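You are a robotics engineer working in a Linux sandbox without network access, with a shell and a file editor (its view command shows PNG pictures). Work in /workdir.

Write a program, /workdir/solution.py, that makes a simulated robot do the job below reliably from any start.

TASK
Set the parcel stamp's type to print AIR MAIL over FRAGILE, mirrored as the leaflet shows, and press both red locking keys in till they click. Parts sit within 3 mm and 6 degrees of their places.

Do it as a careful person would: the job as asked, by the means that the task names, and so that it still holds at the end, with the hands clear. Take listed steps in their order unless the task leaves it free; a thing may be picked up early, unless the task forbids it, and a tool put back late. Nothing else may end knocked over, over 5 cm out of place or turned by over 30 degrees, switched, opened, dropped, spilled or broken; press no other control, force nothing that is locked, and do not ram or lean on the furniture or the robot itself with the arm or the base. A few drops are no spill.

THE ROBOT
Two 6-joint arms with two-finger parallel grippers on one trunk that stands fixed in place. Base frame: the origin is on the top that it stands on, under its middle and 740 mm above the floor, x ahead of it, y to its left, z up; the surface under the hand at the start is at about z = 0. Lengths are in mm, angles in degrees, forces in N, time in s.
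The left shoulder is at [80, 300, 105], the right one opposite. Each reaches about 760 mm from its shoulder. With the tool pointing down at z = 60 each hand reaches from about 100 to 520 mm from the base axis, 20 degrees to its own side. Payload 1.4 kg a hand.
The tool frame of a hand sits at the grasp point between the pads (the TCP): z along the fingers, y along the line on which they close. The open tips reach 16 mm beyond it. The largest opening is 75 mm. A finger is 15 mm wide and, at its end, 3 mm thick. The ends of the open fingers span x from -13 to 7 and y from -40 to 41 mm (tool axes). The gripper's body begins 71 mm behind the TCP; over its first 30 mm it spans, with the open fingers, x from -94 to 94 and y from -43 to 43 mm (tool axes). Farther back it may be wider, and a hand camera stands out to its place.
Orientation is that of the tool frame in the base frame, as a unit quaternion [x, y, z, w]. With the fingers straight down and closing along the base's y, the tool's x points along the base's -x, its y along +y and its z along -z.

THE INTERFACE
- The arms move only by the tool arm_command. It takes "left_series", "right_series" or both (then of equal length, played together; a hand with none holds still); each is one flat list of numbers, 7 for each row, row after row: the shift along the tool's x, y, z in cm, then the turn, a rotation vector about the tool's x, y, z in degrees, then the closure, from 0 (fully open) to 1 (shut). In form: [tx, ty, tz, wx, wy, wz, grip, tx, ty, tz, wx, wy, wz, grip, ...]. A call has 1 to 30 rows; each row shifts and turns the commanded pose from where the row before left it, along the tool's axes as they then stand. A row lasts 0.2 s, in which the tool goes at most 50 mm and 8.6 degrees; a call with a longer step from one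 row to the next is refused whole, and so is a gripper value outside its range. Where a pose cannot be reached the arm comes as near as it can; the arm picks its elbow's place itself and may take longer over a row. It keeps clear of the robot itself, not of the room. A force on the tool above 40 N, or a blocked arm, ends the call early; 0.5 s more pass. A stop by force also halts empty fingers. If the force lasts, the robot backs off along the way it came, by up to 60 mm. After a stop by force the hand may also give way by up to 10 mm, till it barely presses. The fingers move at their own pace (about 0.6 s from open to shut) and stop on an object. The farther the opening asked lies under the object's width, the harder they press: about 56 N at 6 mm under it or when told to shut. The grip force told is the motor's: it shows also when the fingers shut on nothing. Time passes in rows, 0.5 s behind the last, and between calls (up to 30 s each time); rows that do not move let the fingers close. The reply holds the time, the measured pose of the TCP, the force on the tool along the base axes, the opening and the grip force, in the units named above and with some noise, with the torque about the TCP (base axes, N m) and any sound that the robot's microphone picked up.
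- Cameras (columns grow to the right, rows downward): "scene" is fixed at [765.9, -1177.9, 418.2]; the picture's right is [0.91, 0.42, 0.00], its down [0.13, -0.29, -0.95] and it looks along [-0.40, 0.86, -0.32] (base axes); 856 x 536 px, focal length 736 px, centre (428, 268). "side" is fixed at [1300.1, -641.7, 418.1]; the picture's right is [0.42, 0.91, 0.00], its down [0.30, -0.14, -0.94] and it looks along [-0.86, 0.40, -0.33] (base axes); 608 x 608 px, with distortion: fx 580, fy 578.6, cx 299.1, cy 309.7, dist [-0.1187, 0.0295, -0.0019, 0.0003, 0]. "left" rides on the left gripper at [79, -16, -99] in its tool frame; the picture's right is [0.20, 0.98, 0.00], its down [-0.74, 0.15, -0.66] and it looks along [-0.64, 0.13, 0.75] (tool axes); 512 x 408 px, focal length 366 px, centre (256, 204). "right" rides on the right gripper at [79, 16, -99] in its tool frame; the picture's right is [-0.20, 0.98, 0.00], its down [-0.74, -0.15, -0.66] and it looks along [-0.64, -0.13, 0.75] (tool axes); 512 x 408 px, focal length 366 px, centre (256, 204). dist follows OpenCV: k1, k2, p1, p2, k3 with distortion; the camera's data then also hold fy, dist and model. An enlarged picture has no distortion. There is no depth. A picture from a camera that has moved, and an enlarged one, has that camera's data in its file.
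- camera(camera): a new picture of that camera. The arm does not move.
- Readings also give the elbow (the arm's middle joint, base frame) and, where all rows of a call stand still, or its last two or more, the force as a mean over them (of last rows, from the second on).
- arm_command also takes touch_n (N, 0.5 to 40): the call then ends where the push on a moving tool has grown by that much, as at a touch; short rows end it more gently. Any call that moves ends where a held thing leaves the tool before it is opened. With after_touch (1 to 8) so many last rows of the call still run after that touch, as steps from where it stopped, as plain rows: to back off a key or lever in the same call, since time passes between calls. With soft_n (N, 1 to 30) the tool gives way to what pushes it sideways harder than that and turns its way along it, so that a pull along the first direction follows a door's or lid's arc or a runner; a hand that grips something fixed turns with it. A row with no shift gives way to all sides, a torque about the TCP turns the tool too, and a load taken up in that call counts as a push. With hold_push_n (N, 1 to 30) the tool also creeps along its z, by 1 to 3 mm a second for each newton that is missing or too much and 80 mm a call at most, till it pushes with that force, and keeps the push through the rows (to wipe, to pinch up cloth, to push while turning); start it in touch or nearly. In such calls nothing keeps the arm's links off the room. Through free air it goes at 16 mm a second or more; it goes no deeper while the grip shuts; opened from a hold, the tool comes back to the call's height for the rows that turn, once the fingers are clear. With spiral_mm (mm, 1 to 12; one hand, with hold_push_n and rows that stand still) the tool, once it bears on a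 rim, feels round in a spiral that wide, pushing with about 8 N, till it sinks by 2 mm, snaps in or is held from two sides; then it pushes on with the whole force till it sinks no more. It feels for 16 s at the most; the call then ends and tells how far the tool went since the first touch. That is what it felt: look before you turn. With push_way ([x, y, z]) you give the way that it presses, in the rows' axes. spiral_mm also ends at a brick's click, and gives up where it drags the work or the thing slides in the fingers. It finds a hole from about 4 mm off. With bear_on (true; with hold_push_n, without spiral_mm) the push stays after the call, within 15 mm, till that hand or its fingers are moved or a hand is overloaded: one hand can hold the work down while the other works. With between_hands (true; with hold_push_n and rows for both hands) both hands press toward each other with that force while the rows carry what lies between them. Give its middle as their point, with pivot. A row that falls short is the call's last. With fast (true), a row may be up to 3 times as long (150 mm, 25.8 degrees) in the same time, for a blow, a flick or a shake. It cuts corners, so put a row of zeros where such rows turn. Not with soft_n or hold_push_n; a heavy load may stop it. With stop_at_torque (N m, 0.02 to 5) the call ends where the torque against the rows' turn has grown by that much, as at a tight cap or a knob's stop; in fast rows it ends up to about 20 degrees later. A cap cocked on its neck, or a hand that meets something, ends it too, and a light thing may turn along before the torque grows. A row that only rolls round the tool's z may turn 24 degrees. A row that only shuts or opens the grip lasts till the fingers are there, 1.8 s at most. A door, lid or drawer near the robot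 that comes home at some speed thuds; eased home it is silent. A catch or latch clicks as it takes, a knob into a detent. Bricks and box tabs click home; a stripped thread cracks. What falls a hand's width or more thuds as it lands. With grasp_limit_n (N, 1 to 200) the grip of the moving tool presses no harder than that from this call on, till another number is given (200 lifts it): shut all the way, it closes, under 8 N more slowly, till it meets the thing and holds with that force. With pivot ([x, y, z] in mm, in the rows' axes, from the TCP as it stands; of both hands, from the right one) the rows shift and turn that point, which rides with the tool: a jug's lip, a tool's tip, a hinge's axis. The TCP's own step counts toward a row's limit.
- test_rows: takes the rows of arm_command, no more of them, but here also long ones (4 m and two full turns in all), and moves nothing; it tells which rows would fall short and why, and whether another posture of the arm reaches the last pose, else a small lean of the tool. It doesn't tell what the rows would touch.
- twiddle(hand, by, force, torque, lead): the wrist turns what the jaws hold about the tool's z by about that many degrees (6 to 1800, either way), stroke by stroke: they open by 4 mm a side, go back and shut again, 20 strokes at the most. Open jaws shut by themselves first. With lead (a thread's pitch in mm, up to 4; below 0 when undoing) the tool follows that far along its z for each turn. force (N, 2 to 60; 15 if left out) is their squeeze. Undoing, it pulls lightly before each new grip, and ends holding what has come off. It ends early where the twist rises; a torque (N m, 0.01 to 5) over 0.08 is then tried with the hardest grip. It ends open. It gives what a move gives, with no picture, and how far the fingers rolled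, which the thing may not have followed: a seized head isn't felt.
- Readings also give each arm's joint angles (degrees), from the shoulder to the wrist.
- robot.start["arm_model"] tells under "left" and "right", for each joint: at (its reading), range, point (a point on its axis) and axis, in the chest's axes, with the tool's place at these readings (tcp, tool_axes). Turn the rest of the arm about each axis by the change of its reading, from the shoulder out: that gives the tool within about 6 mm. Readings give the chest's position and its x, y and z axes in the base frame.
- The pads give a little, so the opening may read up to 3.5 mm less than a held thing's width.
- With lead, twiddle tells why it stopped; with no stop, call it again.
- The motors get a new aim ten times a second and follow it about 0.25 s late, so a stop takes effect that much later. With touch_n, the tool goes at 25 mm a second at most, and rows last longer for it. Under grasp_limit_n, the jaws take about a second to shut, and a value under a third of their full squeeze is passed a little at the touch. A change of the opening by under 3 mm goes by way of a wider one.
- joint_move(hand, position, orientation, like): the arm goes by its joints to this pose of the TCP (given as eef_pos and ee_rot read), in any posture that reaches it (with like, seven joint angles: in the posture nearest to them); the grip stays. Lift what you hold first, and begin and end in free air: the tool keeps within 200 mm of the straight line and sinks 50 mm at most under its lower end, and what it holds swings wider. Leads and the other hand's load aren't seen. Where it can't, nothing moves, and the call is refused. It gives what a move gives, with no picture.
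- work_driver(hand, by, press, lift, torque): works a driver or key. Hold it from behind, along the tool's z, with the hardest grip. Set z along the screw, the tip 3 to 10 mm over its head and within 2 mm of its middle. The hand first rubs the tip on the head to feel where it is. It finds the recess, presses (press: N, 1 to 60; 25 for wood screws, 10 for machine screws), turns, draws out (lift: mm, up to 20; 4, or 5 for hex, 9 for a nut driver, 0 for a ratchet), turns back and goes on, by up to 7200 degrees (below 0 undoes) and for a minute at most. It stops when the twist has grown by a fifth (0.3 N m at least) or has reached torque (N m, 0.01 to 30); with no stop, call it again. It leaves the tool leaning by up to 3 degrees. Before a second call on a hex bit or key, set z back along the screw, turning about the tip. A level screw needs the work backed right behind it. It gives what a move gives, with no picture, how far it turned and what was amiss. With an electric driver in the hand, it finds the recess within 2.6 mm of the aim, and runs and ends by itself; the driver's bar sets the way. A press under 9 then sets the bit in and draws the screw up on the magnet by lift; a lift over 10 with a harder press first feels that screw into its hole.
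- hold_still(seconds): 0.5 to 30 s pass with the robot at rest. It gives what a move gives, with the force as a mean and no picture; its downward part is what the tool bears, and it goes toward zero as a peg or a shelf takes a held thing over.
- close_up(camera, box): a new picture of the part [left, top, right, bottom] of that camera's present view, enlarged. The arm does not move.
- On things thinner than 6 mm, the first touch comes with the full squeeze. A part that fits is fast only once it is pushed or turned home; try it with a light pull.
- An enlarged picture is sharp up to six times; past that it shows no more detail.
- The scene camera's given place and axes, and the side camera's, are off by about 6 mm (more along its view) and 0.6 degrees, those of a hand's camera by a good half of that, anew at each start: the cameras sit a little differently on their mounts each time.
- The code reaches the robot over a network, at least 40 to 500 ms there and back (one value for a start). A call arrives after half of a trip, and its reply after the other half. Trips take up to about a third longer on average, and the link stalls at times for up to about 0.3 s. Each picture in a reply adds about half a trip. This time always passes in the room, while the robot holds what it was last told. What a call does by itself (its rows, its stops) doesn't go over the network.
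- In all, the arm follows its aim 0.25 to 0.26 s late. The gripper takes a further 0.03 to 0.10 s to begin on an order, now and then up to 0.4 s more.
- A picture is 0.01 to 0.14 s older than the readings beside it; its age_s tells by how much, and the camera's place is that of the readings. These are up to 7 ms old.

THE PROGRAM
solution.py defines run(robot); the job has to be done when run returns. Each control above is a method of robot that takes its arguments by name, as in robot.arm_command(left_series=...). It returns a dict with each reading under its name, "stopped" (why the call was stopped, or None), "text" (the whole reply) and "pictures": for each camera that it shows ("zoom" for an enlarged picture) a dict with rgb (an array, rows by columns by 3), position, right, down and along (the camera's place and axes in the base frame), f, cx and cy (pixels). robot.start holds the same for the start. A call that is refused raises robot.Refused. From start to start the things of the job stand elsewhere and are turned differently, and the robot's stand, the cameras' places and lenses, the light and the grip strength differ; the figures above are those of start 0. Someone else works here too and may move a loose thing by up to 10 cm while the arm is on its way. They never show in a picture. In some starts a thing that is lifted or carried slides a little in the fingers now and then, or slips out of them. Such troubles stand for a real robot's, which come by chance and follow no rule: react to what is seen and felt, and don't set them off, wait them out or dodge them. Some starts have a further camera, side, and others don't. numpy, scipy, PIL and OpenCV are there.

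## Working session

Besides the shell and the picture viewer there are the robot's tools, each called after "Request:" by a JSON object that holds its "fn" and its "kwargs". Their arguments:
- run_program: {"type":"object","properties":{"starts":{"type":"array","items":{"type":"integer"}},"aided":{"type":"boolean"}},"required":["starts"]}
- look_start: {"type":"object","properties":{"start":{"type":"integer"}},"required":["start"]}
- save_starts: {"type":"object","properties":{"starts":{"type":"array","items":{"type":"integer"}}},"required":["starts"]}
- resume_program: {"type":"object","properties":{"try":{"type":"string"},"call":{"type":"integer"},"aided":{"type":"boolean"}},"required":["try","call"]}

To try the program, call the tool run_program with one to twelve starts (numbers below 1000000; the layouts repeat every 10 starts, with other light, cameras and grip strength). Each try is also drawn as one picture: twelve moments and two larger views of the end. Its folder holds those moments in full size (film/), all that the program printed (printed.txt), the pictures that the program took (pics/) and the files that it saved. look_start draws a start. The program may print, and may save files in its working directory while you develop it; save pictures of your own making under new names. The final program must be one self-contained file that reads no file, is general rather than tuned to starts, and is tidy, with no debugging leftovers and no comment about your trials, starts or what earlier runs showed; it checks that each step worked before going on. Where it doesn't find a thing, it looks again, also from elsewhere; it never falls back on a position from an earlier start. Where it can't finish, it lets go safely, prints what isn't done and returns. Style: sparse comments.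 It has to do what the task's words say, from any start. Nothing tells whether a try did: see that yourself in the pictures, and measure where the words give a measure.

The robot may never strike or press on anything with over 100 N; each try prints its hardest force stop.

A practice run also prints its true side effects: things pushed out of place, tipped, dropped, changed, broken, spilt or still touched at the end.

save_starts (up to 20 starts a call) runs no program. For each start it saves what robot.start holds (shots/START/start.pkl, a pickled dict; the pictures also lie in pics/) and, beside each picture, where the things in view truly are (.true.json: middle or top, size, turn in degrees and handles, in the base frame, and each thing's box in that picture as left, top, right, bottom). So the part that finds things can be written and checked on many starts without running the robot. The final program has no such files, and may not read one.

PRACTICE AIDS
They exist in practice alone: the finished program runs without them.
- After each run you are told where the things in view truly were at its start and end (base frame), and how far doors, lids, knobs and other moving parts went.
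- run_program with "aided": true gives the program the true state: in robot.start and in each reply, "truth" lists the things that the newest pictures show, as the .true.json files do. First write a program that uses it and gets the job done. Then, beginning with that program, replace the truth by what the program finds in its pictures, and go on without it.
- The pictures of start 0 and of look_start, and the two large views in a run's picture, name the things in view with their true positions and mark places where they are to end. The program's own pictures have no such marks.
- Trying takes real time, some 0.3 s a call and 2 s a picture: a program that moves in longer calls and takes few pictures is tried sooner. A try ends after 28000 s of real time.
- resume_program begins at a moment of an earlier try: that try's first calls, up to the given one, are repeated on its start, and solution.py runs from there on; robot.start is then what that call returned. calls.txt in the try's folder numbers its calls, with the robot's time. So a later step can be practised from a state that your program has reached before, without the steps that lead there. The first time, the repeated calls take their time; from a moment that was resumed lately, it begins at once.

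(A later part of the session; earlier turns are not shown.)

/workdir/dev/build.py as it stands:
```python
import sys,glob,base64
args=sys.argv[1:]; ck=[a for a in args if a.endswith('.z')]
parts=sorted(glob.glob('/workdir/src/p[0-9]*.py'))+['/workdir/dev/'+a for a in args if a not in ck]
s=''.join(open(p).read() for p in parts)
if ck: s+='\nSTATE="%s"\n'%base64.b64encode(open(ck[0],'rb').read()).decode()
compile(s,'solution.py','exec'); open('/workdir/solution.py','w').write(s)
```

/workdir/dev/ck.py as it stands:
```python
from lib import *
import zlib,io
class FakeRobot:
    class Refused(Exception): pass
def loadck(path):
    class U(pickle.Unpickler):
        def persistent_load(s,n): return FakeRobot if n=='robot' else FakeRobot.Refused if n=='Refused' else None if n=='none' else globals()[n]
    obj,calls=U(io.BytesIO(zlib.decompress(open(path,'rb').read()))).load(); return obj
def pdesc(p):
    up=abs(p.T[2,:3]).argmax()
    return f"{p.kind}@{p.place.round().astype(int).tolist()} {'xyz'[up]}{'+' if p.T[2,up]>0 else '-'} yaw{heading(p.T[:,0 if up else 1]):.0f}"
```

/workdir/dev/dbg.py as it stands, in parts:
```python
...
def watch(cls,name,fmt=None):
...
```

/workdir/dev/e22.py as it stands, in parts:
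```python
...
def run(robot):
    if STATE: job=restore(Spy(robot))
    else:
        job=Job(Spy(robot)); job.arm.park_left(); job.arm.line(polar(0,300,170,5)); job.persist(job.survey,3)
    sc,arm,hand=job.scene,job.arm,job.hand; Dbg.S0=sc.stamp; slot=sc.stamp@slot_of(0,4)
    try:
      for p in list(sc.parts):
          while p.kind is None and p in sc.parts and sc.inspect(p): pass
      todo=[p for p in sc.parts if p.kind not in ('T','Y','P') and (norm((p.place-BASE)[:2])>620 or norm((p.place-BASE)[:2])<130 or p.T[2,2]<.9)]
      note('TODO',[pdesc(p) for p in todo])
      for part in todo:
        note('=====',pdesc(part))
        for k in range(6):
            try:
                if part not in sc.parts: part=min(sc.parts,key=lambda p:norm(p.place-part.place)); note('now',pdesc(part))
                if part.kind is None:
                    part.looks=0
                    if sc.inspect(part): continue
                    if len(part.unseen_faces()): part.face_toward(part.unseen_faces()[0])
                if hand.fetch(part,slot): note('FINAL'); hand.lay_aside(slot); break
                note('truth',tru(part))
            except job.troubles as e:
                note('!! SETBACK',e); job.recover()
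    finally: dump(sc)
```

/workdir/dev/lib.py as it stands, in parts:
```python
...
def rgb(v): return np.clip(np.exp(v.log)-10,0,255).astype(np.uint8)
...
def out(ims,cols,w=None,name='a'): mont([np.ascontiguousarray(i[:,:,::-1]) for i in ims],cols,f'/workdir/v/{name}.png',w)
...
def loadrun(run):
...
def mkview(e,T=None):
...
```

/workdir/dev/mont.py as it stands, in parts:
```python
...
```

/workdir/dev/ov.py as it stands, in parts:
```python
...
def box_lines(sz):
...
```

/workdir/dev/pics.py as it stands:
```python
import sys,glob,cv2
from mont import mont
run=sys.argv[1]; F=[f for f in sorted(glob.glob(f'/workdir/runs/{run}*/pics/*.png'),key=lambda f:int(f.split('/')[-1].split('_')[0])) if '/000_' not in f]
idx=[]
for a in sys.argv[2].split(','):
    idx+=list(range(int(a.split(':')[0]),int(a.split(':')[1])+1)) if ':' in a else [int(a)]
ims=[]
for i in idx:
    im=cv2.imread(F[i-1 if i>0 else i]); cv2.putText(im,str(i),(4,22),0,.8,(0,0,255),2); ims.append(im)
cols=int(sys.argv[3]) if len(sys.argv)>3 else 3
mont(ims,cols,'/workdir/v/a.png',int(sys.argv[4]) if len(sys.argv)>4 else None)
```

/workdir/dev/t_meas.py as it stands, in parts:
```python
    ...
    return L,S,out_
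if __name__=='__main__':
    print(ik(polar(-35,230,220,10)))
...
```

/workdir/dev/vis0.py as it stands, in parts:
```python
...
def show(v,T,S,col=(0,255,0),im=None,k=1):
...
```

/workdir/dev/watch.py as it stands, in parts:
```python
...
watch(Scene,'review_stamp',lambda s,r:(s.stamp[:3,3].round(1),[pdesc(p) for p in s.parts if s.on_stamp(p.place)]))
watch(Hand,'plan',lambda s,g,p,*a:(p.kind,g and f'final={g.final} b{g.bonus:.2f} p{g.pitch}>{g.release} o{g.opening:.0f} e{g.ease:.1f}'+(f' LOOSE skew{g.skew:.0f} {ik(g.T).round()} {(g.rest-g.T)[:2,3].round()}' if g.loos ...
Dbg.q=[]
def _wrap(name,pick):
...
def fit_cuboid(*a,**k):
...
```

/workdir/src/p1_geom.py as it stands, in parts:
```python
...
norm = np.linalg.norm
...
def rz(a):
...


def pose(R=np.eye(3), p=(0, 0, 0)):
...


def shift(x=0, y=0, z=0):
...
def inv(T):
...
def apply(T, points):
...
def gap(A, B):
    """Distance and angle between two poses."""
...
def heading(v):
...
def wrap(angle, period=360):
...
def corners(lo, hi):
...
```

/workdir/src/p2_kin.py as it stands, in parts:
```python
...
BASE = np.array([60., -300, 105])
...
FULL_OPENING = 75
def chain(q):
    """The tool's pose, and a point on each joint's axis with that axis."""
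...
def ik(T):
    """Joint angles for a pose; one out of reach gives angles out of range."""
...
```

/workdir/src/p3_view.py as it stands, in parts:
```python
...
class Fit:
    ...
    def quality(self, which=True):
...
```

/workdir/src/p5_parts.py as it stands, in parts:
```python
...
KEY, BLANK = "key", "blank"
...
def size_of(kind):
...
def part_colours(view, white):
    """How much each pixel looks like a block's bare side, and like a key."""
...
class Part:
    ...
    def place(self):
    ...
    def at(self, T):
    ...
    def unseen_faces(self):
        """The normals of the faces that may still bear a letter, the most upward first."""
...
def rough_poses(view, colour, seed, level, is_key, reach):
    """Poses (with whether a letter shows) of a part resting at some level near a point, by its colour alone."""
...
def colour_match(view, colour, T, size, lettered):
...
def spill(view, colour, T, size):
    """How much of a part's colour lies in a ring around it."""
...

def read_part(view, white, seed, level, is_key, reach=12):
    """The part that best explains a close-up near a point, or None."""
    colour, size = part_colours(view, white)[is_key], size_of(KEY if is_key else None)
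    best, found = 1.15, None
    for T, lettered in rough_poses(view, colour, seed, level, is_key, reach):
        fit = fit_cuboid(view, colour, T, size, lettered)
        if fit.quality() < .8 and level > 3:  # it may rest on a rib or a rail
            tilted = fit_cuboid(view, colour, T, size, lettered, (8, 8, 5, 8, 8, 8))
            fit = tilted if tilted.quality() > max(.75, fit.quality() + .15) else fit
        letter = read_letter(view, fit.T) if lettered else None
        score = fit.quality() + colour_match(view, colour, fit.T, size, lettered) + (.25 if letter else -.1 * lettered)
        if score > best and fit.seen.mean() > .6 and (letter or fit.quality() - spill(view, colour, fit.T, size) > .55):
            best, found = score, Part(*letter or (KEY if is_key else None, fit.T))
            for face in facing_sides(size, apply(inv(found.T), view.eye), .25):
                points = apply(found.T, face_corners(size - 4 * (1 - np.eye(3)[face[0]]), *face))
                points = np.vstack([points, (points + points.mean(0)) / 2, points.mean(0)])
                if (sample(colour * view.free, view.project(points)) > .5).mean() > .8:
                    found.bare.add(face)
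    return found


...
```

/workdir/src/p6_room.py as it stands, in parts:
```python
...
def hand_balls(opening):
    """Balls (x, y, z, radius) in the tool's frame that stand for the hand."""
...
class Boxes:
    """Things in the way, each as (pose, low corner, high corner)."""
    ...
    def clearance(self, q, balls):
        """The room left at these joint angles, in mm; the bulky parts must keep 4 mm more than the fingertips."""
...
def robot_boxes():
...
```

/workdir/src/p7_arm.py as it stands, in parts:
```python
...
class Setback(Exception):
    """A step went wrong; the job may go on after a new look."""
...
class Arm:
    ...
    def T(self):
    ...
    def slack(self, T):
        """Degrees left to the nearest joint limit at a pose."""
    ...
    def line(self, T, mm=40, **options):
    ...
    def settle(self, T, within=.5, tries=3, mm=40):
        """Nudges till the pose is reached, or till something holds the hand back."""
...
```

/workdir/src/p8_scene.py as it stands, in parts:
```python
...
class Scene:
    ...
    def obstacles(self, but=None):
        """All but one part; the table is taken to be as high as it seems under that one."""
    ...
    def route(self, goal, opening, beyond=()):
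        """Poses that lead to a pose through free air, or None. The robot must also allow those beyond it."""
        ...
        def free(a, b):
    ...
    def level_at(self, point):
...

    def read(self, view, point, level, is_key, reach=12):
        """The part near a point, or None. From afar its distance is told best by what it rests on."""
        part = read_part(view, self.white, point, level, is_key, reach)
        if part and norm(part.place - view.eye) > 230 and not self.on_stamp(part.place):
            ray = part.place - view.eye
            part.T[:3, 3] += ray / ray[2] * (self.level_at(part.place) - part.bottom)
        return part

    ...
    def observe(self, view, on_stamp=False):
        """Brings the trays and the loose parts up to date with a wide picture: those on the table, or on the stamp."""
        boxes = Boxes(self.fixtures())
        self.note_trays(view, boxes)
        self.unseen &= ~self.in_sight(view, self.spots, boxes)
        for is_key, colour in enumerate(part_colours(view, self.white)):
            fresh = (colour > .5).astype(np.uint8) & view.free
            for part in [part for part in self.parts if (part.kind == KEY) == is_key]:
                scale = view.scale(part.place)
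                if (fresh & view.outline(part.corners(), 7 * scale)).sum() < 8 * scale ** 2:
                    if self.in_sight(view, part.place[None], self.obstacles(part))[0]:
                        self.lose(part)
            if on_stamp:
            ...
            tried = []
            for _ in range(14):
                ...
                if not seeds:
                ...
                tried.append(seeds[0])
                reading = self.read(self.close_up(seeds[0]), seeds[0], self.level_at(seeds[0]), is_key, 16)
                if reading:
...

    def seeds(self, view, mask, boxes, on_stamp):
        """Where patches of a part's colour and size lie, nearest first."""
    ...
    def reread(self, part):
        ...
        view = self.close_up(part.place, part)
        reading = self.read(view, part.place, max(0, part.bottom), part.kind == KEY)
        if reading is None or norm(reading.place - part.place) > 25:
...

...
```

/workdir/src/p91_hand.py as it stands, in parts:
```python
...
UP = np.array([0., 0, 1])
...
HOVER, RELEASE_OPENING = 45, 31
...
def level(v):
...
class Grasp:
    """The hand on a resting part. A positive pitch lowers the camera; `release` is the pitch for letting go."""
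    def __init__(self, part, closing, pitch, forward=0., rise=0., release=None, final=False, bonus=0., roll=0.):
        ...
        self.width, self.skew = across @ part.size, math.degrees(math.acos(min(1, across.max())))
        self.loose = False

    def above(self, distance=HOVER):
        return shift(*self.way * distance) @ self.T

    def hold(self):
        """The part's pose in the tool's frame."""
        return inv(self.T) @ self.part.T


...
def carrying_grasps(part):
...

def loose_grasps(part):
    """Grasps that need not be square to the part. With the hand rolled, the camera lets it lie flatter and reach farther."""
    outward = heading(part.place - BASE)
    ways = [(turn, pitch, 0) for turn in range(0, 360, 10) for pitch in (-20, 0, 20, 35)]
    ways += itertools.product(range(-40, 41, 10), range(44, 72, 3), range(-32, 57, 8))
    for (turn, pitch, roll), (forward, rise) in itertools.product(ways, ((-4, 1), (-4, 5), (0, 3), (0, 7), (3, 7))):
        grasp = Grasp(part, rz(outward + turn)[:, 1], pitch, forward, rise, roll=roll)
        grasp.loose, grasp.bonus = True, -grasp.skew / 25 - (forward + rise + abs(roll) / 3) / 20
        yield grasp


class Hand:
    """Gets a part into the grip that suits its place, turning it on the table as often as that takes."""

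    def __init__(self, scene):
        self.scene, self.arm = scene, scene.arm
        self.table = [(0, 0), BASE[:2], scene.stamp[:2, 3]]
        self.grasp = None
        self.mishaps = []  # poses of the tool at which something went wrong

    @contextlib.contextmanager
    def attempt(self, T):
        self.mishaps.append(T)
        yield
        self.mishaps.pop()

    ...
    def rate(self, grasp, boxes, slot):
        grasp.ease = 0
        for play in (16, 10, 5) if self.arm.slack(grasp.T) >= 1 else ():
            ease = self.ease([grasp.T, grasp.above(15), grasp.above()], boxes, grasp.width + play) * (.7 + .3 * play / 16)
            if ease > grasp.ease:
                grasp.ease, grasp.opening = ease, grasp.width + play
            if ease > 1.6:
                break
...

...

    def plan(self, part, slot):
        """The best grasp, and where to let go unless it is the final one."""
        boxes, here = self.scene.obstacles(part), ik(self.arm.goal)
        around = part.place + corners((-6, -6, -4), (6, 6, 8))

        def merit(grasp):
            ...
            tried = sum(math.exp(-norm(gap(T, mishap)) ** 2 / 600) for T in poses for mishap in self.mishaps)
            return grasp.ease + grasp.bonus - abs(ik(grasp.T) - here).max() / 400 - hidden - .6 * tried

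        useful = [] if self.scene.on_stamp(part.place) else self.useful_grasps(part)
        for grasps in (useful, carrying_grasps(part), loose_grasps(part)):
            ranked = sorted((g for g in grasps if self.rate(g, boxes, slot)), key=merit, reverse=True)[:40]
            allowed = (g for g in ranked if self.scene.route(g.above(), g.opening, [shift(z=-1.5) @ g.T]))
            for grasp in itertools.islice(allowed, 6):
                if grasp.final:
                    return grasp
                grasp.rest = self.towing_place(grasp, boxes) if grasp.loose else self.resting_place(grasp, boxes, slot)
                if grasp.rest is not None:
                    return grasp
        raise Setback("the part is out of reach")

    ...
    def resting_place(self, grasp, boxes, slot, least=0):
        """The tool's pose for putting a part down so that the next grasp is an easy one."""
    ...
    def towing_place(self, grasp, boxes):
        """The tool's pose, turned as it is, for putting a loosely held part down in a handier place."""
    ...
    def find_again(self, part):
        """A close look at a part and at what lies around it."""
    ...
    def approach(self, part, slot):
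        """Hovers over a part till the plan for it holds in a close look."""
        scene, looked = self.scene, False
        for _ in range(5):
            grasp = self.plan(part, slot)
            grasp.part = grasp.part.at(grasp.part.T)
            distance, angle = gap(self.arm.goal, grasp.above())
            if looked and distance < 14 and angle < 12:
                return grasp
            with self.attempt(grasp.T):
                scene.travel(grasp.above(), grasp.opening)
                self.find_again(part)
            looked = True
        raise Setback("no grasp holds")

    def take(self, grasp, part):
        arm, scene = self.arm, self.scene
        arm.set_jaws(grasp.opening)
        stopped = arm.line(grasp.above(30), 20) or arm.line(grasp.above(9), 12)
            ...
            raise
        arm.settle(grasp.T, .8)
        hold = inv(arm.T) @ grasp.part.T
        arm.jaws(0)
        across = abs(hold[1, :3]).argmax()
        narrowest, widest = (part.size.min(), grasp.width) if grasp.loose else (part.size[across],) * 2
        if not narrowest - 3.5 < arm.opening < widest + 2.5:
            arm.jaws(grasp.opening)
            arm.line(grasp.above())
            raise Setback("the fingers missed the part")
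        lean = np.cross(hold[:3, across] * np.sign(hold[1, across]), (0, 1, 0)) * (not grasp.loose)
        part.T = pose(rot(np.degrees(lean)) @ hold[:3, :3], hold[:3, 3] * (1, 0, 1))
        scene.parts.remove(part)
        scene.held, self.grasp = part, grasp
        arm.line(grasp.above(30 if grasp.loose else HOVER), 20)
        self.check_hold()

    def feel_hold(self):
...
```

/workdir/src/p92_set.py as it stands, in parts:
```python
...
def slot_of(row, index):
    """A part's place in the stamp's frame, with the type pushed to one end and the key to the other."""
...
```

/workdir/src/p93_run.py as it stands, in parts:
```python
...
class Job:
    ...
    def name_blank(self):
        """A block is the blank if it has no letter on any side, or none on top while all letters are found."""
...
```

```bash
cd /workdir/dev; cp -r ../src src_bak4; python3 - <<'E'
p='/workdir/src/p91_hand.py'; s=open(p).read()
def rep(a,b):
    global s
    assert s.count(a)==1,(a,s.count(a)); s=s.replace(a,b)
rep('''        self.loose = False

    def above(self, distance=HOVER):
        return shift(*self.way * distance) @ self.T

    def hold(self):
        """The part's pose in the tool's frame."""
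        return inv(self.T) @ self.part.T
''','''        self.openings, self.loose = self.width + np.array([16, 10, 5]), False

    def above(self, distance=HOVER):
        return shift(*self.way * distance) @ self.T

    def poses(self):
        return [self.T, self.above(15), self.above()]

    def hold(self):
        """The part's pose in the tool's frame."""
        return inv(self.T) @ self.part.T


class Shove(Grasp):
    """The wide open hand lies flat and rolled, which reaches farthest, and sweeps a part along with its lower finger."""

    PLAY, BIAS = 5, 10  # the finger's first gap to the part; how far its way turns from square toward the wrist

    def __init__(self, part, closing, pitch, roll, beyond, length):
        super().__init__(part, closing, pitch, roll=roll)
        self.side, self.length, self.openings = np.sign(roll), length, [FULL_OPENING]
        half = abs(self.closing @ part.T[:3, :3]) @ part.size / 2
        tip = part.place + beyond * np.cross(self.closing, UP) - (half + self.PLAY) * self.side * self.closing
        self.T[:3, 3] = (*tip[:2], part.bottom + 7) - self.T[:3, :3] @ (7, -self.side * FULL_OPENING / 2, 16)

    def travel(self, length):
        return shift(*rz(self.side * self.BIAS) @ self.closing * self.side * length)

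    def poses(self):
        end = self.travel(self.length)
        return super().poses() + [end @ self.T, end @ self.above(), self.travel(self.length / 2) @ self.T]
''')
a=s.index('def loose_grasps'); b=s.index('class Hand:')
s=s[:a]+'''def loose_grasps(part):
    """Grasps that are not square to the part. The more askew, the deeper they must be, or they squeeze it out."""
    outward = heading(part.place - BASE)
    ways = [(turn, pitch, 0) for turn in range(0, 360, 10) for pitch in (-20, 0, 20, 35)]
    ways += itertools.product(range(-40, 41, 10), range(44, 60, 3), range(-24, 25, 8))
    for (turn, pitch, roll), (forward, rise) in itertools.product(ways, ((-4, 1), (-4, 5), (0, 3))):
        grasp = Grasp(part, rz(outward + turn)[:, 1], pitch, forward, rise, roll=roll)
        grasp.loose, grasp.bonus = True, -grasp.skew / 25 - (forward + rise + abs(roll) / 3) / 20
        if grasp.skew + 3 * forward < 18:
            yield grasp


def shoves(part, boxes):
    """Strokes that bring a far part nearer."""
    outward = part.place - BASE
    for side, turn, pitch, roll, beyond, length in itertools.product(
            (1, -1), range(0, 41, 8), (62, 68, 72, 75), (44, 52, 60, 68), (5, 9), (45, 75)):
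        shove = Shove(part, rz(heading(outward) + side * turn)[:, 1], pitch, side * roll, beyond, length)
        path = np.array([apply(shove.travel(share * length), part.place) for share in (.3, .6, 1)])
        shove.bonus = (norm(outward) - norm(path[-1] - BASE)) / 30 + beyond / 6
        if norm(outward) > 560 and boxes.distance(path * (1, 1, 0) + (0, 0, 5)).min() > 18:
            yield shove


'''+s[b:]
rep('''        for play in (16, 10, 5) if self.arm.slack(grasp.T) >= 1 else ():
            ease = self.ease([grasp.T, grasp.above(15), grasp.above()], boxes, grasp.width + play) * (.7 + .3 * play / 16)
            if ease > grasp.ease:
                grasp.ease, grasp.opening = ease, grasp.width + play
''','''        for opening, worth in zip(grasp.openings, (1, .9, .8)) if self.arm.slack(grasp.T) >= 1 else ():
            ease = self.ease(grasp.poses(), boxes, opening) * worth
            if ease > grasp.ease:
                grasp.ease, grasp.opening = ease, opening
''')
rep('''    def plan(self, part, slot):
        """The best grasp, and where to let go unless it is the final one."""
        boxes, here = self.scene.obstacles(part), ik(self.arm.goal)
        around = part.place + corners((-6, -6, -4), (6, 6, 8))
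''','''    def plan(self, part, slot, first_rank, inertia):
        """The best way to handle a part, from the most useful rank that has one, and where to let go of it."""
        boxes, here = self.scene.obstacles(part), ik(self.arm.goal)
        around = part.place + corners((-8, -8, -8), (8, 8, 8))
''')
rep("abs(ik(grasp.T) - here).max() / 400 - hidden - .6 * tried","inertia * abs(ik(grasp.T) - here).max() - 1.5 * hidden - .6 * tried")
rep('''        for grasps in (useful, carrying_grasps(part), loose_grasps(part)):
            ranked = sorted((g for g in grasps if self.rate(g, boxes, slot)), key=merit, reverse=True)[:40]
            allowed = (g for g in ranked if self.scene.route(g.above(), g.opening, [shift(z=-1.5) @ g.T]))
            for grasp in itertools.islice(allowed, 6):
                if grasp.final:
                    return grasp
                grasp.rest = self.towing_place(grasp, boxes) if grasp.loose else self.resting_place(grasp, boxes, slot)
                if grasp.rest is not None:
                    return grasp
''','''        ranks = useful, carrying_grasps(part), loose_grasps(part), shoves(part, boxes)
        for rank, grasps in list(enumerate(ranks))[first_rank:]:
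            ranked = sorted((g for g in grasps if self.rate(g, boxes, slot)), key=merit, reverse=True)[:40]
            allowed = (g for g in ranked if self.scene.route(g.above(), g.opening, [shift(z=-1.5) @ g.T]))
            for grasp in itertools.islice(allowed, 6):
                if grasp.final or isinstance(grasp, Shove):
                    return grasp, rank
                grasp.rest = self.towing_place(grasp, boxes) if grasp.loose else self.resting_place(grasp, boxes, slot)
                if grasp.rest is not None:
                    return grasp, rank
''')
rep('''        scene, looked = self.scene, False
        for _ in range(5):
            grasp = self.plan(part, slot)
            grasp.part = grasp.part.at(grasp.part.T)
            distance, angle = gap(self.arm.goal, grasp.above())
            if looked and distance < 14 and angle < 12:
                return grasp
            with self.attempt(grasp.T):
                scene.travel(grasp.above(), grasp.opening)
                self.find_again(part)
            looked = True
        raise Setback("no grasp holds")

    def take(self, grasp, part):
        arm, scene = self.arm, self.scene
''','''        rank = 0
        for looks in range(5):
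            grasp, rank = self.plan(part, slot, rank if looks > 1 else 0, (1 + looks ** 2) / 400)
            grasp.part = grasp.part.at(grasp.part.T)
            distance, angle = gap(self.arm.goal, grasp.above())
            if looks and distance < 14 and angle < 12:
                return grasp
            with self.attempt(grasp.T):
                self.scene.travel(grasp.above(), grasp.opening)
                self.find_again(part)
        raise Setback("no grasp holds")

    def close_in(self, grasp, part):
        """From the hover down to the part, with a last look on the way."""
        arm, scene = self.arm, self.scene
''')
rep('''        arm.settle(grasp.T, .8)
        hold =''','''        arm.settle(grasp.T, .8)

    def shove(self, shove, part):
        arm, start = self.arm, self.arm.goal
        stopped = arm.line(shove.travel(shove.length) @ start, 5)
        turn = wrap(heading(shove.closing) - heading(part.T[:, abs(part.T[2, :3]).argmin()]), 90)
        moved = max(0, norm((arm.goal - start)[:2, 3]) - shove.PLAY - 2)
        part.T = shove.travel(moved) @ pose(rz(turn) @ part.T[:3, :3], part.place)
        arm.line(shift(*shove.way * HOVER) @ shove.travel(-6) @ arm.goal, 15)
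        if stopped:
            raise Setback(stopped)
        self.find_again(part)

    def take(self, grasp, part):
        arm, scene = self.arm, self.scene
        hold =''')
rep('''        with self.attempt(grasp.T):
            self.take(grasp, part)
        if not grasp.final:
''','''        with self.attempt(grasp.T):
            self.close_in(grasp, part)
            (self.shove if isinstance(grasp, Shove) else self.take)(grasp, part)
        if self.scene.held and not grasp.final:
''')
open(p,'w').write(s)
p='/workdir/dev/watch.py'; s=open(p).read()
a=s.index("watch(Hand,'plan'"); b=s.index("Dbg.q=[]")
s=s[:a]+'''def _pl(s,r,p,*a):
    g=r[0]
    return (p.kind,f'rank{r[1]} final={g.final} b{g.bonus:.2f} p{g.pitch}>{g.release} o{g.opening:.0f} e{g.ease:.1f}'+(f' LOOSE skew{g.skew:.0f} {ik(g.T).round()} {(g.rest-g.T)[:2,3].round()}' if g.loose else f' SHOVE {g.side} L{g.length} turn{wrap(heading(g.closing)-90-heading(p.place-BASE)):.0f} {ik(g.T).round()}' if isinstance(g,Shove) else ''))
watch(Hand,'plan',_pl)
watch(Hand,'shove',lambda s,r,g,p:(pdesc(p),'r',round(norm((p.place-BASE)[:2]))))
'''+s[b:]
open(p,'w').write(s)
E
cat > t_far6.py <<'E'
from ck import *
job=loadck('../runs/032_start34/ck_0150.z'); sc,arm,hand=job.scene,job.arm,job.hand
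arm.allows=lambda *a:True
slot=sc.stamp@slot_of(0,4)
P=[p for p in sc.parts if norm((p.place-BASE)[:2])>670]
for p in P:
  T0=p.T.copy(); out_=level(p.place-BASE); r0=norm((p.place-BASE)[:2])
  for r in (r0,690,712,737,750,758):
    p.T=shift(*out_*(r-r0))@T0; t=time.time()
    try:
        g,rank=hand.plan(p,slot,0,1/400)
        print(pdesc(p),round(r),rank,f'b{g.bonus:.2f} p{g.pitch} e{g.ease:.1f} skew{g.skew:.0f}',ik(g.T).round(),(g.side,g.length,round(wrap(heading(g.closing)-90-heading(p.place-BASE)))) if rank==3 else '',f'{time.time()-t:.1f}s')
    except Setback as e: print(pdesc(p),r,e,f'{time.time()-t:.1f}s')
  p.T=T0
E
OMP_NUM_THREADS=1 python3 t_far6.py
```

```text
key@[755, -361, 10] z+ yaw82 698 2 b-1.35 p56 e1.6 skew22 [-7. 66. 42. 16. 88. 23.]  0.8s
key@[747, -361, 10] z+ yaw82 690 2 b-1.16 p53 e1.7 skew21 [-4. 67. 37. 23. 99. 23.]  1.0s
key@[769, -363, 10] z+ yaw82 712 3 b2.48 p68 e1.7 skew40 [-11.  72.  37.   5.  70.  35.] (np.int64(1), 75, 16) 1.2s
key@[794, -365, 10] z+ yaw82 737 3 b1.71 p72 e1.8 skew43 [-7. 73. 39. -4. 88. 43.] (np.int64(1), 45, 0) 0.6s
key@[807, -366, 10] z+ yaw82 750 3 b1.05 p72 e0.9 skew42 [-8. 79. 28.  1. 87. 51.] (np.int64(1), 45, 0) 0.4s
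key@[815, -367, 10] z+ yaw82 758 the part is out of reach 0.2s
None@[786, -245, 11] z+ yaw20 728 3 b1.45 p72 e0.5 skew35 [-3. 79. 29.  3. 68. 52.] (np.int64(1), 45, 16) 0.6s
None@[748, -248, 11] z+ yaw20 690 1 b0.00 p52 e1.4 skew0 [  1.  68.  34.  27.  75. -12.]  0.2s
None@[770, -246, 11] z+ yaw20 712 3 b1.92 p68 e1.9 skew31 [-2. 70. 44. -1. 76. 62.] (np.int64(1), 45, 8) 1.2s
None@[795, -244, 11] z+ yaw20 737 the part is out of reach 0.4s
None@[808, -243, 11] z+ yaw20 750 the part is out of reach 0.3s
None@[816, -243, 11] z+ yaw20 758 the part is out of reach 0.2s
```

```bash
cd /workdir/dev; sed -i 's|norm(path\[-1\] - BASE)) / 30 + beyond / 6|norm(path[-1] - BASE)) / 15 + beyond / 6|' ../src/p91_hand.py; cat > t_map.py <<'E'
from ck import *
def draw(sc,extra=()):
    im=np.full((900,900,3),255,np.uint8); f=lambda P:np.c_[450-(P[:,1]+250)*.9,850-P[:,0]*.9].round().astype(np.int32)
    for T,lo,hi in sc.obstacles().boxes: cv2.polylines(im,[cv2.convexHull(f(apply(T,corners(lo,hi))))],True,(0,0,0))
    for p in sc.parts: cv2.putText(im,str(p.kind)[:2],tuple(f(p.place[None])[0]+(10,0)),0,.5,(0,0,255))
    cv2.circle(im,tuple(f(BASE[None])[0]),int(700*.9),(0,200,0))
    for B in extra:
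        for b,c in zip(B,f(B)): cv2.circle(im,tuple(c),max(1,int(b[3]*.9)),(255,0,0))
    cv2.imwrite('/workdir/v/a.png',im)
if __name__=='__main__':
    job=loadck(sys.argv[1]); sc,arm,hand=job.scene,job.arm,job.hand; arm.allows=lambda *a:True
    p=max(sc.parts,key=lambda p:norm(p.place-BASE)); g,r=hand.plan(p,sc.stamp@slot_of(0,4),0,1/400)
    B=hand_balls(g.opening); ex=[]
    for T in g.poses()[::3]:
        _,pts,ax=chain(ik(T)); ex+=[np.c_[apply(T,B[:,:3]),B[:,3]]]; print(sc.obstacles(p).clearance(ik(T),B),arm.slack(T))
    draw(sc,ex)
E
OMP_NUM_THREADS=1 python3 t_map.py ../runs/032_start34/ck_0150.z
```

```text
1.9618616256117236 2.3477337433494334
1.6023844547456747 25.648412795672975
```

View /workdir/v/a.png

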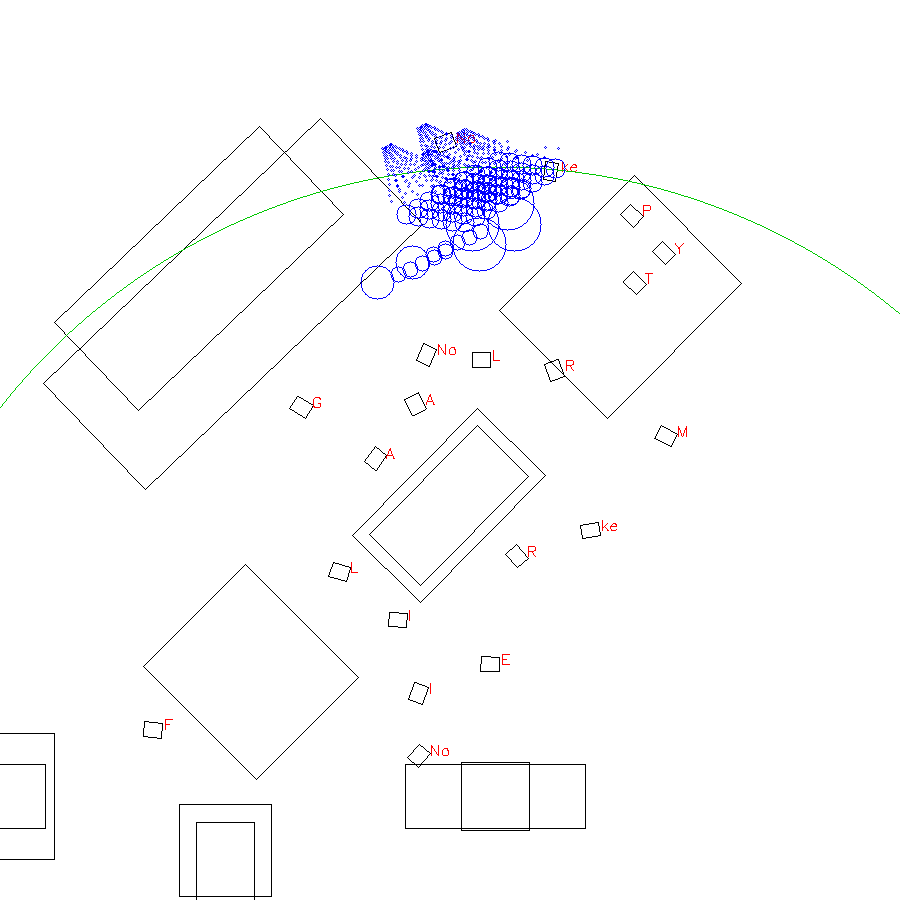

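```bash
cd /workdir/dev; cat > t_far7.py <<'E'
from ck import *
job=loadck('../runs/032_start34/ck_0150.z'); sc,arm,hand=job.scene,job.arm,job.hand
p=max(sc.parts,key=lambda p:norm(p.place-BASE)); boxes=sc.obstacles(p); free=Boxes(robot_boxes()); B=hand_balls(75)
for side in (1,-1):
  for turn in (0,8,16,24):
    res=[]
    for pitch in range(60,80,2):
      for roll in range(40,85,4):
        g=Shove(p,rz(heading(p.place-BASE)+side*turn)[:,1],pitch,side*roll,5,45)
        sl=arm.slack(g.T)
        if sl<1: continue
        c=[boxes.clearance(ik(T),B) for T in g.poses()]; res.append((min(min(c),5)/5+min(sl,15)/15,pitch,roll,sl,free.clearance(ik(g.T),B),c[0],c[3]))
    print(side,turn,np.array(sorted(res)[-2:]).round(1).tolist())
E
OMP_NUM_THREADS=1 python3 t_far7.py
```

```text
1 0 [[-0.7, 72.0, 84.0, 26.5, -1.0, -1.0, -8.4], [-0.7, 74.0, 84.0, 29.3, -3.3, -3.3, -8.4]]
1 8 [[1.1, 68.0, 76.0, 4.9, 4.0, 3.7, 4.0], [1.1, 70.0, 72.0, 11.4, 2.2, 2.2, 1.9]]
1 16 [[0.6, 74.0, 60.0, 9.2, -0.3, -0.3, -0.3], [0.7, 76.0, 56.0, 15.2, -1.6, -1.6, -1.6]]
1 24 [[-0.6, 78.0, 48.0, 6.6, -2.1, -2.1, -5.4], [-0.3, 78.0, 52.0, 3.4, -2.8, -2.8, -2.8]]
-1 0 [[-3.0, 70.0, 48.0, 19.2, -8.6, -20.1, -13.0], [-3.0, 72.0, 80.0, 26.0, -0.8, -19.3, -18.7]]
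-1 8 [[-3.1, 78.0, 64.0, 26.5, -5.9, -20.5, -18.9], [-3.1, 74.0, 68.0, 20.1, -1.7, -20.4, -18.2]]
-1 16 [[-3.3, 76.0, 56.0, 14.2, -12.1, -19.2, -20.5], [-3.2, 76.0, 52.0, 15.4, -17.3, -21.2, -19.2]]
-1 24 [[-5.0, 78.0, 48.0, 5.2, -26.8, -26.8, -26.8], [-4.2, 78.0, 52.0, 1.8, -21.8, -21.8, -21.8]]
```

```bash
cd /workdir/dev; python3 - <<'E'
p='/workdir/src/p91_hand.py'; s=open(p).read()
def rep(a,b):
    global s
    assert s.count(a)==1,(a,s.count(a)); s=s.replace(a,b)
rep('"""The wide open hand lies flat','"""The open hand lies flat')
rep("def __init__(self, part, closing, pitch, roll, beyond, length):","def __init__(self, part, closing, pitch, roll, opening, beyond, length):")
rep("length, [FULL_OPENING]","length, [opening]")
rep("-self.side * FULL_OPENING / 2, 16)","-self.side * opening / 2, 16)")
rep('''    for side, turn, pitch, roll, beyond, length in itertools.product(
            (1, -1), range(0, 41, 8), (62, 68, 72, 75), (44, 52, 60, 68), (5, 9), (45, 75)):
        shove = Shove(part, rz(heading(outward) + side * turn)[:, 1], pitch, side * roll, beyond, length)
''','''    for side, turn, pitch, roll, opening, beyond, length in itertools.product(
            (1, -1), range(0, 41, 8), (62, 67, 71, 74), (44, 52, 60, 70), (42, 65), (5, 9), (30, 50, 75)):
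        shove = Shove(part, rz(heading(outward) + side * turn)[:, 1], pitch, side * roll, opening, beyond, length)
''')
open(p,'w').write(s)
p='e22.py'; s=open(p).read()
rep("      todo=[","      job.name_blank()\n      todo=[")
rep("for k in range(6):","for k in range(9):")
rep("                    if len(part.unseen_faces())","                    if job.name_blank(): continue\n                    if len(part.unseen_faces())")
open(p,'w').write(s)
E
OMP_NUM_THREADS=1 python3 t_far6.py;  python3 build.py dbg.py watch.py e22.py ../runs/032_start34/ck_0150.z
```

```text
key@[755, -361, 10] z+ yaw82 698 2 b-1.35 p56 e1.6 skew22 [-7. 66. 42. 16. 88. 23.]  0.8s
key@[747, -361, 10] z+ yaw82 690 2 b-1.16 p53 e1.7 skew21 [-4. 67. 37. 23. 99. 23.]  1.0s
key@[769, -363, 10] z+ yaw82 712 3 b3.45 p71 e1.6 skew41 [-11.  70.  45.  -4.  69.  36.] (np.int64(1), 75, 16) 3.1s
key@[794, -365, 10] z+ yaw82 737 3 b2.80 p71 e1.2 skew42 [-11.  78.  30.   1.  77.  47.] (np.int64(1), 75, 8) 1.5s
key@[807, -366, 10] z+ yaw82 750 3 b1.30 p71 e1.3 skew42 [-9. 78. 31.  0. 86. 51.] (np.int64(1), 50, 0) 0.8s
key@[815, -367, 10] z+ yaw82 758 the part is out of reach 0.5s
None@[786, -245, 11] z+ yaw20 728 3 b2.08 p71 e1.2 skew28 [-3. 74. 41. -5. 75. 65.] (np.int64(1), 30, 8) 1.6s
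None@[748, -248, 11] z+ yaw20 690 1 b0.00 p52 e1.4 skew0 [  1.  68.  34.  27.  75. -12.]  0.2s
None@[770, -246, 11] z+ yaw20 712 3 b2.85 p71 e1.6 skew35 [-4. 73. 42. -4. 67. 52.] (np.int64(1), 50, 16) 3.2s
None@[795, -244, 11] z+ yaw20 737 the part is out of reach 1.1s
None@[808, -243, 11] z+ yaw20 750 the part is out of reach 0.6s
None@[816, -243, 11] z+ yaw20 758 the part is out of reach 0.5s
```

Request:
{"fn": "resume_program", "kwargs": {"try": "032_start34", "call": 150, "aided": true}}

```text
start 34: the program crashed; ended at 263 s after 64 calls; force stops 0; side effects: ts key0 is still touched; picture: runs/033_start34/film.png
truly, at the start (base frame, mm): letter a type block middle [498.0, -216.0, 12.0], turned -64.0 degrees; letter a type block middle [438.0, -171.0, 12.0], turned 53.0 degrees; letter a type block middle [553.0, -229.0, 12.0], turned 66.0 degrees; letter i type block middle [260.0, -195.0, 12.0], turned 177.0 degrees; letter i type block middle [179.0, -217.0, 12.0], turned -110.0 degrees; letter i type block middle [110.0, -216.0, 12.0], turned -132.0 degrees; letter r type block middle [534.0, -371.0, 12.0], turned 110.0 degrees; letter r type block middle [329.0, -327.0, 12.0], turned -49.0 degrees; blank type block middle [784.0, -253.0, 11.0], turned -161.0 degrees; letter m type block middle [461.0, -495.0, 12.0], turned -28.0 degrees; letter l type block middle [314.0, -131.0, 12.0], turned 163.0 degrees; letter l type block middle [547.0, -290.0, 12.0], turned -179.0 degrees; letter f type block middle [139.0, 69.0, 12.0], turned -7.0 degrees; letter g type block middle [498.0, -90.0, 12.0], turned 147.0 degrees; letter e type block middle [210.0, -297.0, 12.0], turned 179.0 degrees; locking key middle [756.0, -370.0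, 10.0], turned 81.0 degrees
truly, at the end (base frame, mm): letter a type block middle [498.0, -216.0, 12.0], turned -64.0 degrees; letter a type block middle [438.0, -171.0, 12.0], turned 53.0 degrees; letter a type block middle [553.0, -229.0, 12.0], turned 66.0 degrees; letter i type block middle [260.0, -195.0, 12.0], turned 177.0 degrees; letter i type block middle [179.0, -217.0, 12.0], turned -110.0 degrees; letter i type block middle [110.0, -216.0, 12.0], turned -132.0 degrees; letter r type block middle [534.0, -371.0, 12.0], turned 110.0 degrees; letter r type block middle [329.0, -327.0, 12.0], turned -49.0 degrees; blank type block middle [784.0, -253.0, 11.0], turned -161.0 degrees; letter m type block middle [461.0, -495.0, 12.0], turned -28.0 degrees; letter l type block middle [314.0, -131.0, 12.0], turned 163.0 degrees; letter l type block middle [547.0, -290.0, 12.0], turned -179.0 degrees; letter f type block middle [139.0, 69.0, 12.0], turned -7.0 degrees; letter g type block middle [498.0, -90.0, 12.0], turned 147.0 degrees; letter e type block middle [210.0, -297.0, 12.0], turned 179.0 degrees; locking key middle [741.0, -367.0, 35.0], turned 59.0 degrees
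nk2 final=False b-1.33 p56>56 o39 e1.5 LOOSE skew22 [-7. 68. 39. 18. 88. 23.] [-35.  35.]
[6 c170 4s] reread False key@[758, -364, 11] z+ yaw81 0.4
[6 c171 4s] !! SETBACK the part is not between the fingers
[6 c172 4s] recover None
[6 c173 5s] plan key rank2 final=False b-1.33 p56>56 o39 e1.5 LOOSE skew22 [-7. 68. 39. 18. 88. 23.] [-35.  35.]
[7 c177 5s] reread True key@[759, -365, 11] z+ yaw81 0.5
[8 c179 6s] plan key rank2 final=False b-1.33 p56>56 o39 e1.5 LOOSE skew22 [-7. 68. 38. 18. 88. 23.] [-95.  55.]
[9 c183 6s] reread False key@[759, -365, 11] z+ yaw81 0.5
[9 c184 6s] !! SETBACK the part is not between the fingers
[9 c185 6s] recover None
[9 c186 6s] plan key rank2 final=False b-1.33 p56>56 o39 e1.5 LOOSE skew22 [-7. 68. 38. 18. 88. 23.] [-95.  55.]
[10 c190 6s] reread True key@[758, -364, 10] z+ yaw81 0.0
[11 c192 7s] plan key rank2 final=False b-1.33 p56>56 o39 e1.5 LOOSE skew22 [-7. 68. 39. 18. 88. 23.] [-35.  35.]
[12 c196 7s] reread False key@[758, -364, 10] z+ yaw81 0.0
[12 c197 7s] !! SETBACK the part is not between the fingers
[12 c198 7s] recover None
[12 c199 8s] plan key rank2 final=False b-1.57 p56>56 o42 e1.5 LOOSE skew28 [-5. 67. 40. 17. 99. 30.] [-99.  99.]
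[13 c203 8s] reread True key@[758, -365, 12] z+ yaw81 1.5
[14 c205 9s] plan key rank2 final=False b-1.57 p56>56 o36 e1.5 LOOSE skew28 [-5. 67. 40. 18. 99. 30.] [-99.  99.]
[15 c209 9s] reread True key@[757, -366, 11] z+ yaw81 1.0
Traceback (most recent call last):
  File "solution.py", line 2274, in run
    if hand.fetch(part,slot): note('FINAL'); hand.lay_aside(slot); break
       ~~~~~~~~~~^^^^^^^^^^^
  File "solution.py", line 1767, in fetch
    (self.shove if isinstance(grasp, Shove) else self.take)(grasp, part)
    ~~~~~~~~~~~~~~~~~~~~~~~~~~~~~~~~~~~~~~~~~~~~~~~~~~~~~~~^^^^^^^^^^^^^
  File "solution.py", line 1716, in take
    self.check_hold()
    ~~~~~~~~~~~~~~~^^
  File "solution.py", line 2182, in g
    x=fmt(s,r,*a,**k) if fmt else [r]
      ~~~^^^^^^^^^^^^
  File "solution.py", line 2205, in <lambda>
    watch(Hand,'check_hold',lambda s,q,*a:(Dbg.q[-1],s.arm.opening,s.scene.held.place.round(1),np.degrees(np.arcsin((s.arm.T@s.scene.held.T)[2,:3].clip(-1,1))).round()))
                                           ~~~~~^^^^
IndexError: list index out of range
```

```bash
cd /workdir/dev; sed -i 's/^Dbg.q=\[\]/Dbg.q=[0]/' watch.py; python3 pics.py 033_start34 4,6,9,12,15 5 380; cat > t_rr.py <<'E'
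from ck import *
L=loadrun('../runs/'+sys.argv[1]); ims=[]
seed=np.array(eval(sys.argv[3]),float); is_key=int(sys.argv[4])
for i in eval(sys.argv[2]):
    v=mkview(L['log'][i-1]); colour=part_colours(v,L['white'])[is_key]; size=size_of(KEY if is_key else None)
    print(i,'eye',v.eye); im=None
    for T,let in rough_poses(v,colour,seed,max(0,seed[2]-10),is_key,12):
        fit=fit_cuboid(v,colour,T,size,let)
        print('  ',T[:3,3],fit.T[:3,3],let,round(fit.quality(),2),round(colour_match(v,colour,fit.T,size,let),2),round(fit.seen.mean(),2),round(spill(v,colour,fit.T,size),2))
        im=show(v,fit.T,box_lines(size),im=im)
    ims.append(rgb(v) if im is None else im)
out(ims,4,470,'b')
E
OMP_NUM_THREADS=1 python3 t_rr.py 033_start34 "(6,9,12,15)" "(758,-364,11)" 1
```

```text
6 eye [ 631.25 -304.67   40.25]
   [ 757.74 -366.23   11.  ] [ 757.07 -363.85   11.17] False 0.71 0.4 1.0 0.0
9 eye [ 628.62 -306.44   39.64]
   [ 756.87 -367.26   11.  ] [ 757.07 -364.78   11.3 ] False 0.72 0.42 1.0 0.0
12 eye [ 629.54 -304.56   38.24]
   [ 755.57 -364.87   11.  ] [ 757.27 -363.03   10.94] False 0.69 0.39 1.0 0.0
15 eye [ 640.48 -284.68   40.82]
   [ 755.9  -365.74   11.  ] [ 757.1  -366.24   11.09] False 0.96 0.68 1.0 0.0
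   [ 755.9  -365.74   11.  ] [ 756.14 -365.54   10.95] False 0.59 0.65 1.0 0.0
   [ 767.51 -373.9     8.  ] [ 757.96 -366.66   10.7 ] False 0.52 0.73 1.0 0.03
```

View /workdir/v/b.png

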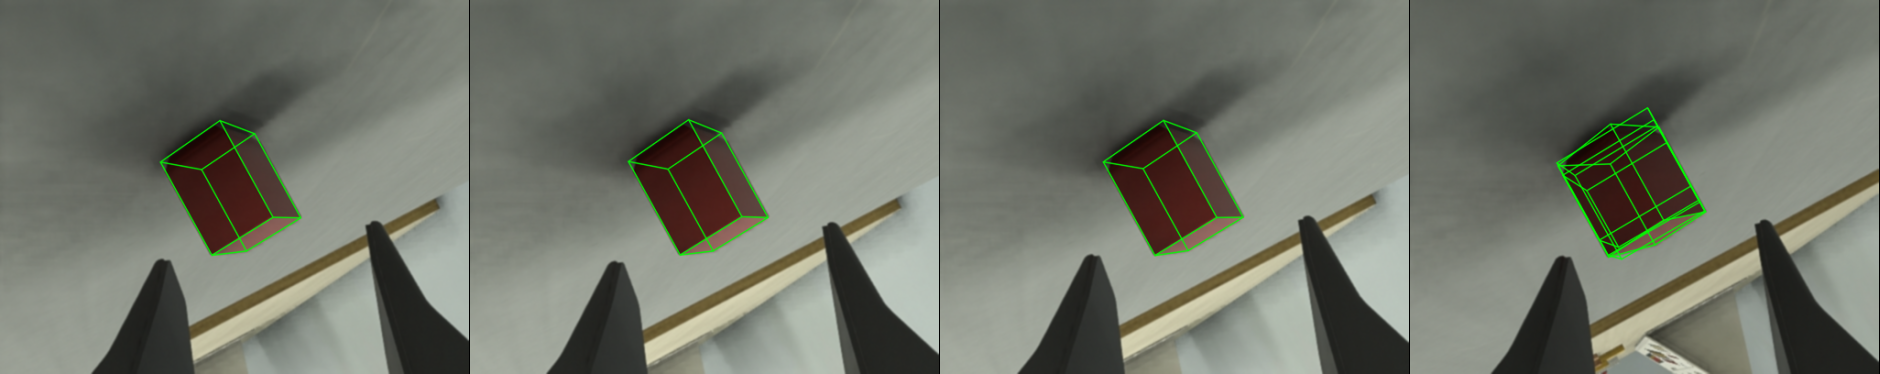

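```bash
cd /workdir/dev; python3 - <<'E'
def edit(p,*pairs):
    s=open(p).read()
    for a,b in pairs:
        assert s.count(a)==1,(a,s.count(a)); s=s.replace(a,b)
    open(p,'w').write(s)
edit('/workdir/src/p5_parts.py',
 ('def read_part(view, white, seed, level, is_key, reach=12):\n    """The part that best explains a close-up near a point, or None."""',
  'def read_part(view, white, seed, level, is_key, expected):\n    """The part that best explains a close-up near a point, or None. It takes less to confirm an expected one."""'),
 ("    best, found = 1.15, None\n    for T, lettered in rough_poses(view, colour, seed, level, is_key, reach):",
  "    best, found = .9 if expected else 1.15, None\n    for T, lettered in rough_poses(view, colour, seed, level, is_key, 12 if expected else 16):"))
edit('/workdir/src/p8_scene.py',
 ("def read(self, view, point, level, is_key, reach=12):","def read(self, view, point, level, is_key, expected=False):"),
 ("read_part(view, self.white, point, level, is_key, reach)","read_part(view, self.white, point, level, is_key, expected)"),
 ("self.level_at(seeds[0]), is_key, 16)","self.level_at(seeds[0]), is_key)"),
 ("max(0, part.bottom), part.kind == KEY)","max(0, part.bottom), part.kind == KEY, expected=True)"))
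open('/workdir/dev/ed.py','w').write('''def edit(p,*pairs):
    import glob
    p=glob.glob('/workdir/src/'+p+'*.py')[0] if '/' not in p and '.' not in p else p
    s=open(p).read()
    for a,b in pairs:
        assert s.count(a)==1,(a,s.count(a)); s=s.replace(a,b)
    open(p,'w').write(s)
''')
E
python3 build.py dbg.py watch.py e22.py ../runs/032_start34/ck_0150.z
```

```text
(no output)
```

Request:
{"fn": "resume_program", "kwargs": {"try": "032_start34", "call": 150, "aided": true}}

```text
start 34: the program crashed; ended at 236 s after 41 calls; force stops 0; side effects: none; picture: runs/034_start34/film.png
truly, at the start (base frame, mm): letter a type block middle [498.0, -216.0, 12.0], turned -64.0 degrees; letter a type block middle [438.0, -171.0, 12.0], turned 53.0 degrees; letter a type block middle [553.0, -229.0, 12.0], turned 66.0 degrees; letter i type block middle [260.0, -195.0, 12.0], turned 177.0 degrees; letter i type block middle [179.0, -217.0, 12.0], turned -110.0 degrees; letter i type block middle [110.0, -216.0, 12.0], turned -132.0 degrees; letter r type block middle [534.0, -371.0, 12.0], turned 110.0 degrees; letter r type block middle [329.0, -327.0, 12.0], turned -49.0 degrees; blank type block middle [784.0, -253.0, 11.0], turned -161.0 degrees; letter m type block middle [461.0, -495.0, 12.0], turned -28.0 degrees; letter l type block middle [314.0, -131.0, 12.0], turned 163.0 degrees; letter l type block middle [547.0, -290.0, 12.0], turned -179.0 degrees; letter f type block middle [139.0, 69.0, 12.0], turned -7.0 degrees; letter g type block middle [498.0, -90.0, 12.0], turned 147.0 degrees; letter e type block middle [210.0, -297.0, 12.0], turned 179.0 degrees; locking key middle [756.0, -370.0, 10.0], turned 81.0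 degrees
truly, at the end (base frame, mm): letter a type block middle [498.0, -216.0, 12.0], turned -64.0 degrees; letter a type block middle [438.0, -171.0, 12.0], turned 53.0 degrees; letter a type block middle [553.0, -229.0, 12.0], turned 66.0 degrees; letter i type block middle [260.0, -195.0, 12.0], turned 177.0 degrees; letter i type block middle [179.0, -217.0, 12.0], turned -110.0 degrees; letter i type block middle [110.0, -216.0, 12.0], turned -132.0 degrees; letter r type block middle [534.0, -371.0, 12.0], turned 110.0 degrees; letter r type block middle [329.0, -327.0, 12.0], turned -49.0 degrees; blank type block middle [784.0, -253.0, 11.0], turned -161.0 degrees; letter m type block middle [461.0, -495.0, 12.0], turned -28.0 degrees; letter l type block middle [314.0, -131.0, 12.0], turned 163.0 degrees; letter l type block middle [547.0, -290.0, 12.0], turned -179.0 degrees; letter f type block middle [139.0, 69.0, 12.0], turned -7.0 degrees; letter g type block middle [498.0, -90.0, 12.0], turned 147.0 degrees; letter e type block middle [210.0, -297.0, 12.0], turned 179.0 degrees; locking key middle [721.0, -329.0, 10.0], turned 71.0 degrees
0.0
[2 c156 2s] inspect None@[785, -246, 11] z+ yaw19 [(0, -1), (1, 1), (2, 1)]
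[3 c159 3s] reread True I@[103, -216, 12] z+ yaw49 1.5
[3 c159 3s] inspect I@[103, -216, 12] z+ yaw49 [(1, -1)]
[3 c159 3s] TODO ['key@[755, -361, 10] z+ yaw82', 'blank@[785, -246, 11] z+ yaw19', 'I@[103, -216, 12] z+ yaw49']
[3 c159 3s] ===== key@[755, -361, 10] z+ yaw82
[3 c160 3s] plan key rank2 final=False b-1.35 p56>56 o39 e1.6 LOOSE skew22 [-7. 66. 42. 16. 88. 23.] [-95.  55.]
[4 c164 4s] reread True key@[759, -363, 10] z+ yaw81 0.3
[5 c166 4s] plan key rank2 final=False b-1.33 p56>56 o39 e1.5 LOOSE skew22 [-7. 68. 38. 18. 88. 23.] [-35.  35.]
[6 c170 4s] reread True key@[757, -365, 11] z+ yaw81 1.1
[6 c175 4s] check_hold 0 13.3 [ 5.8 -0.  14.8] [ 0.  0. 90.]
[6 c177 5s] check_hold 0 13.3 [ 5.8 -0.  14.8] [ 0. -0. 90.]
[6 c180 5s] put_down key@[720, -328, 10] z+ yaw81
[6 c180 5s] truth ('locking k', [721.0, -329.0, 10.0], 71.0, 0)
[6 c181 5s] plan key rank1 final=False b0.00 p46>31 o30 e1.7
[7 c185 5s] reread True key@[723, -323, 9] z+ yaw71 -0.8
[8 c187 5s] plan key rank1 final=False b0.00 p52>37 o30 e1.7
[9 c190 5s] reread True key@[724, -326, 11] z+ yaw71 1.0
Traceback (most recent call last):
  File "solution.py", line 2274, in run
    if hand.fetch(part,slot): note('FINAL'); hand.lay_aside(slot); break
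       ~~~~~~~~~~^^^^^^^^^^^
  File "solution.py", line 1764, in fetch
    grasp = self.approach(part, slot)
  File "solution.py", line 1672, in approach
    self.find_again(part)
    ~~~~~~~~~~~~~~~^^^^^^
  File "solution.py", line 1657, in find_again
    scene.observe(self.arm.look(), scene.on_stamp(part.place))
    ~~~~~~~~~~~~~^^^^^^^^^^^^^^^^^^^^^^^^^^^^^^^^^^^^^^^^^^^^^
  File "solution.py", line 1245, in observe
    self.note_trays(view, boxes)
    ~~~~~~~~~~~~~~~^^^^^^^^^^^^^
  File "solution.py", line 1189, in note_trays
    green = sample(((red < -.06) & (bright < -.25)).astype(np.float32), view.project(points[seen]))
  File "solution.py", line 145, in sample
    values = cv2.remap(image, grid, None, cv2.INTER_LINEAR).reshape(-1, *image.shape[2:])
             ~~~~~~~~~^^^^^^^^^^^^^^^^^^^^^^^^^^^^^^^^^^^^^
cv2.error: OpenCV(4.12.0) /io/opencv/modules/imgproc/src/imgwarp.cpp:1703: error: (-215:Assertion failed) !_map1.empty() in function 'remap'
```

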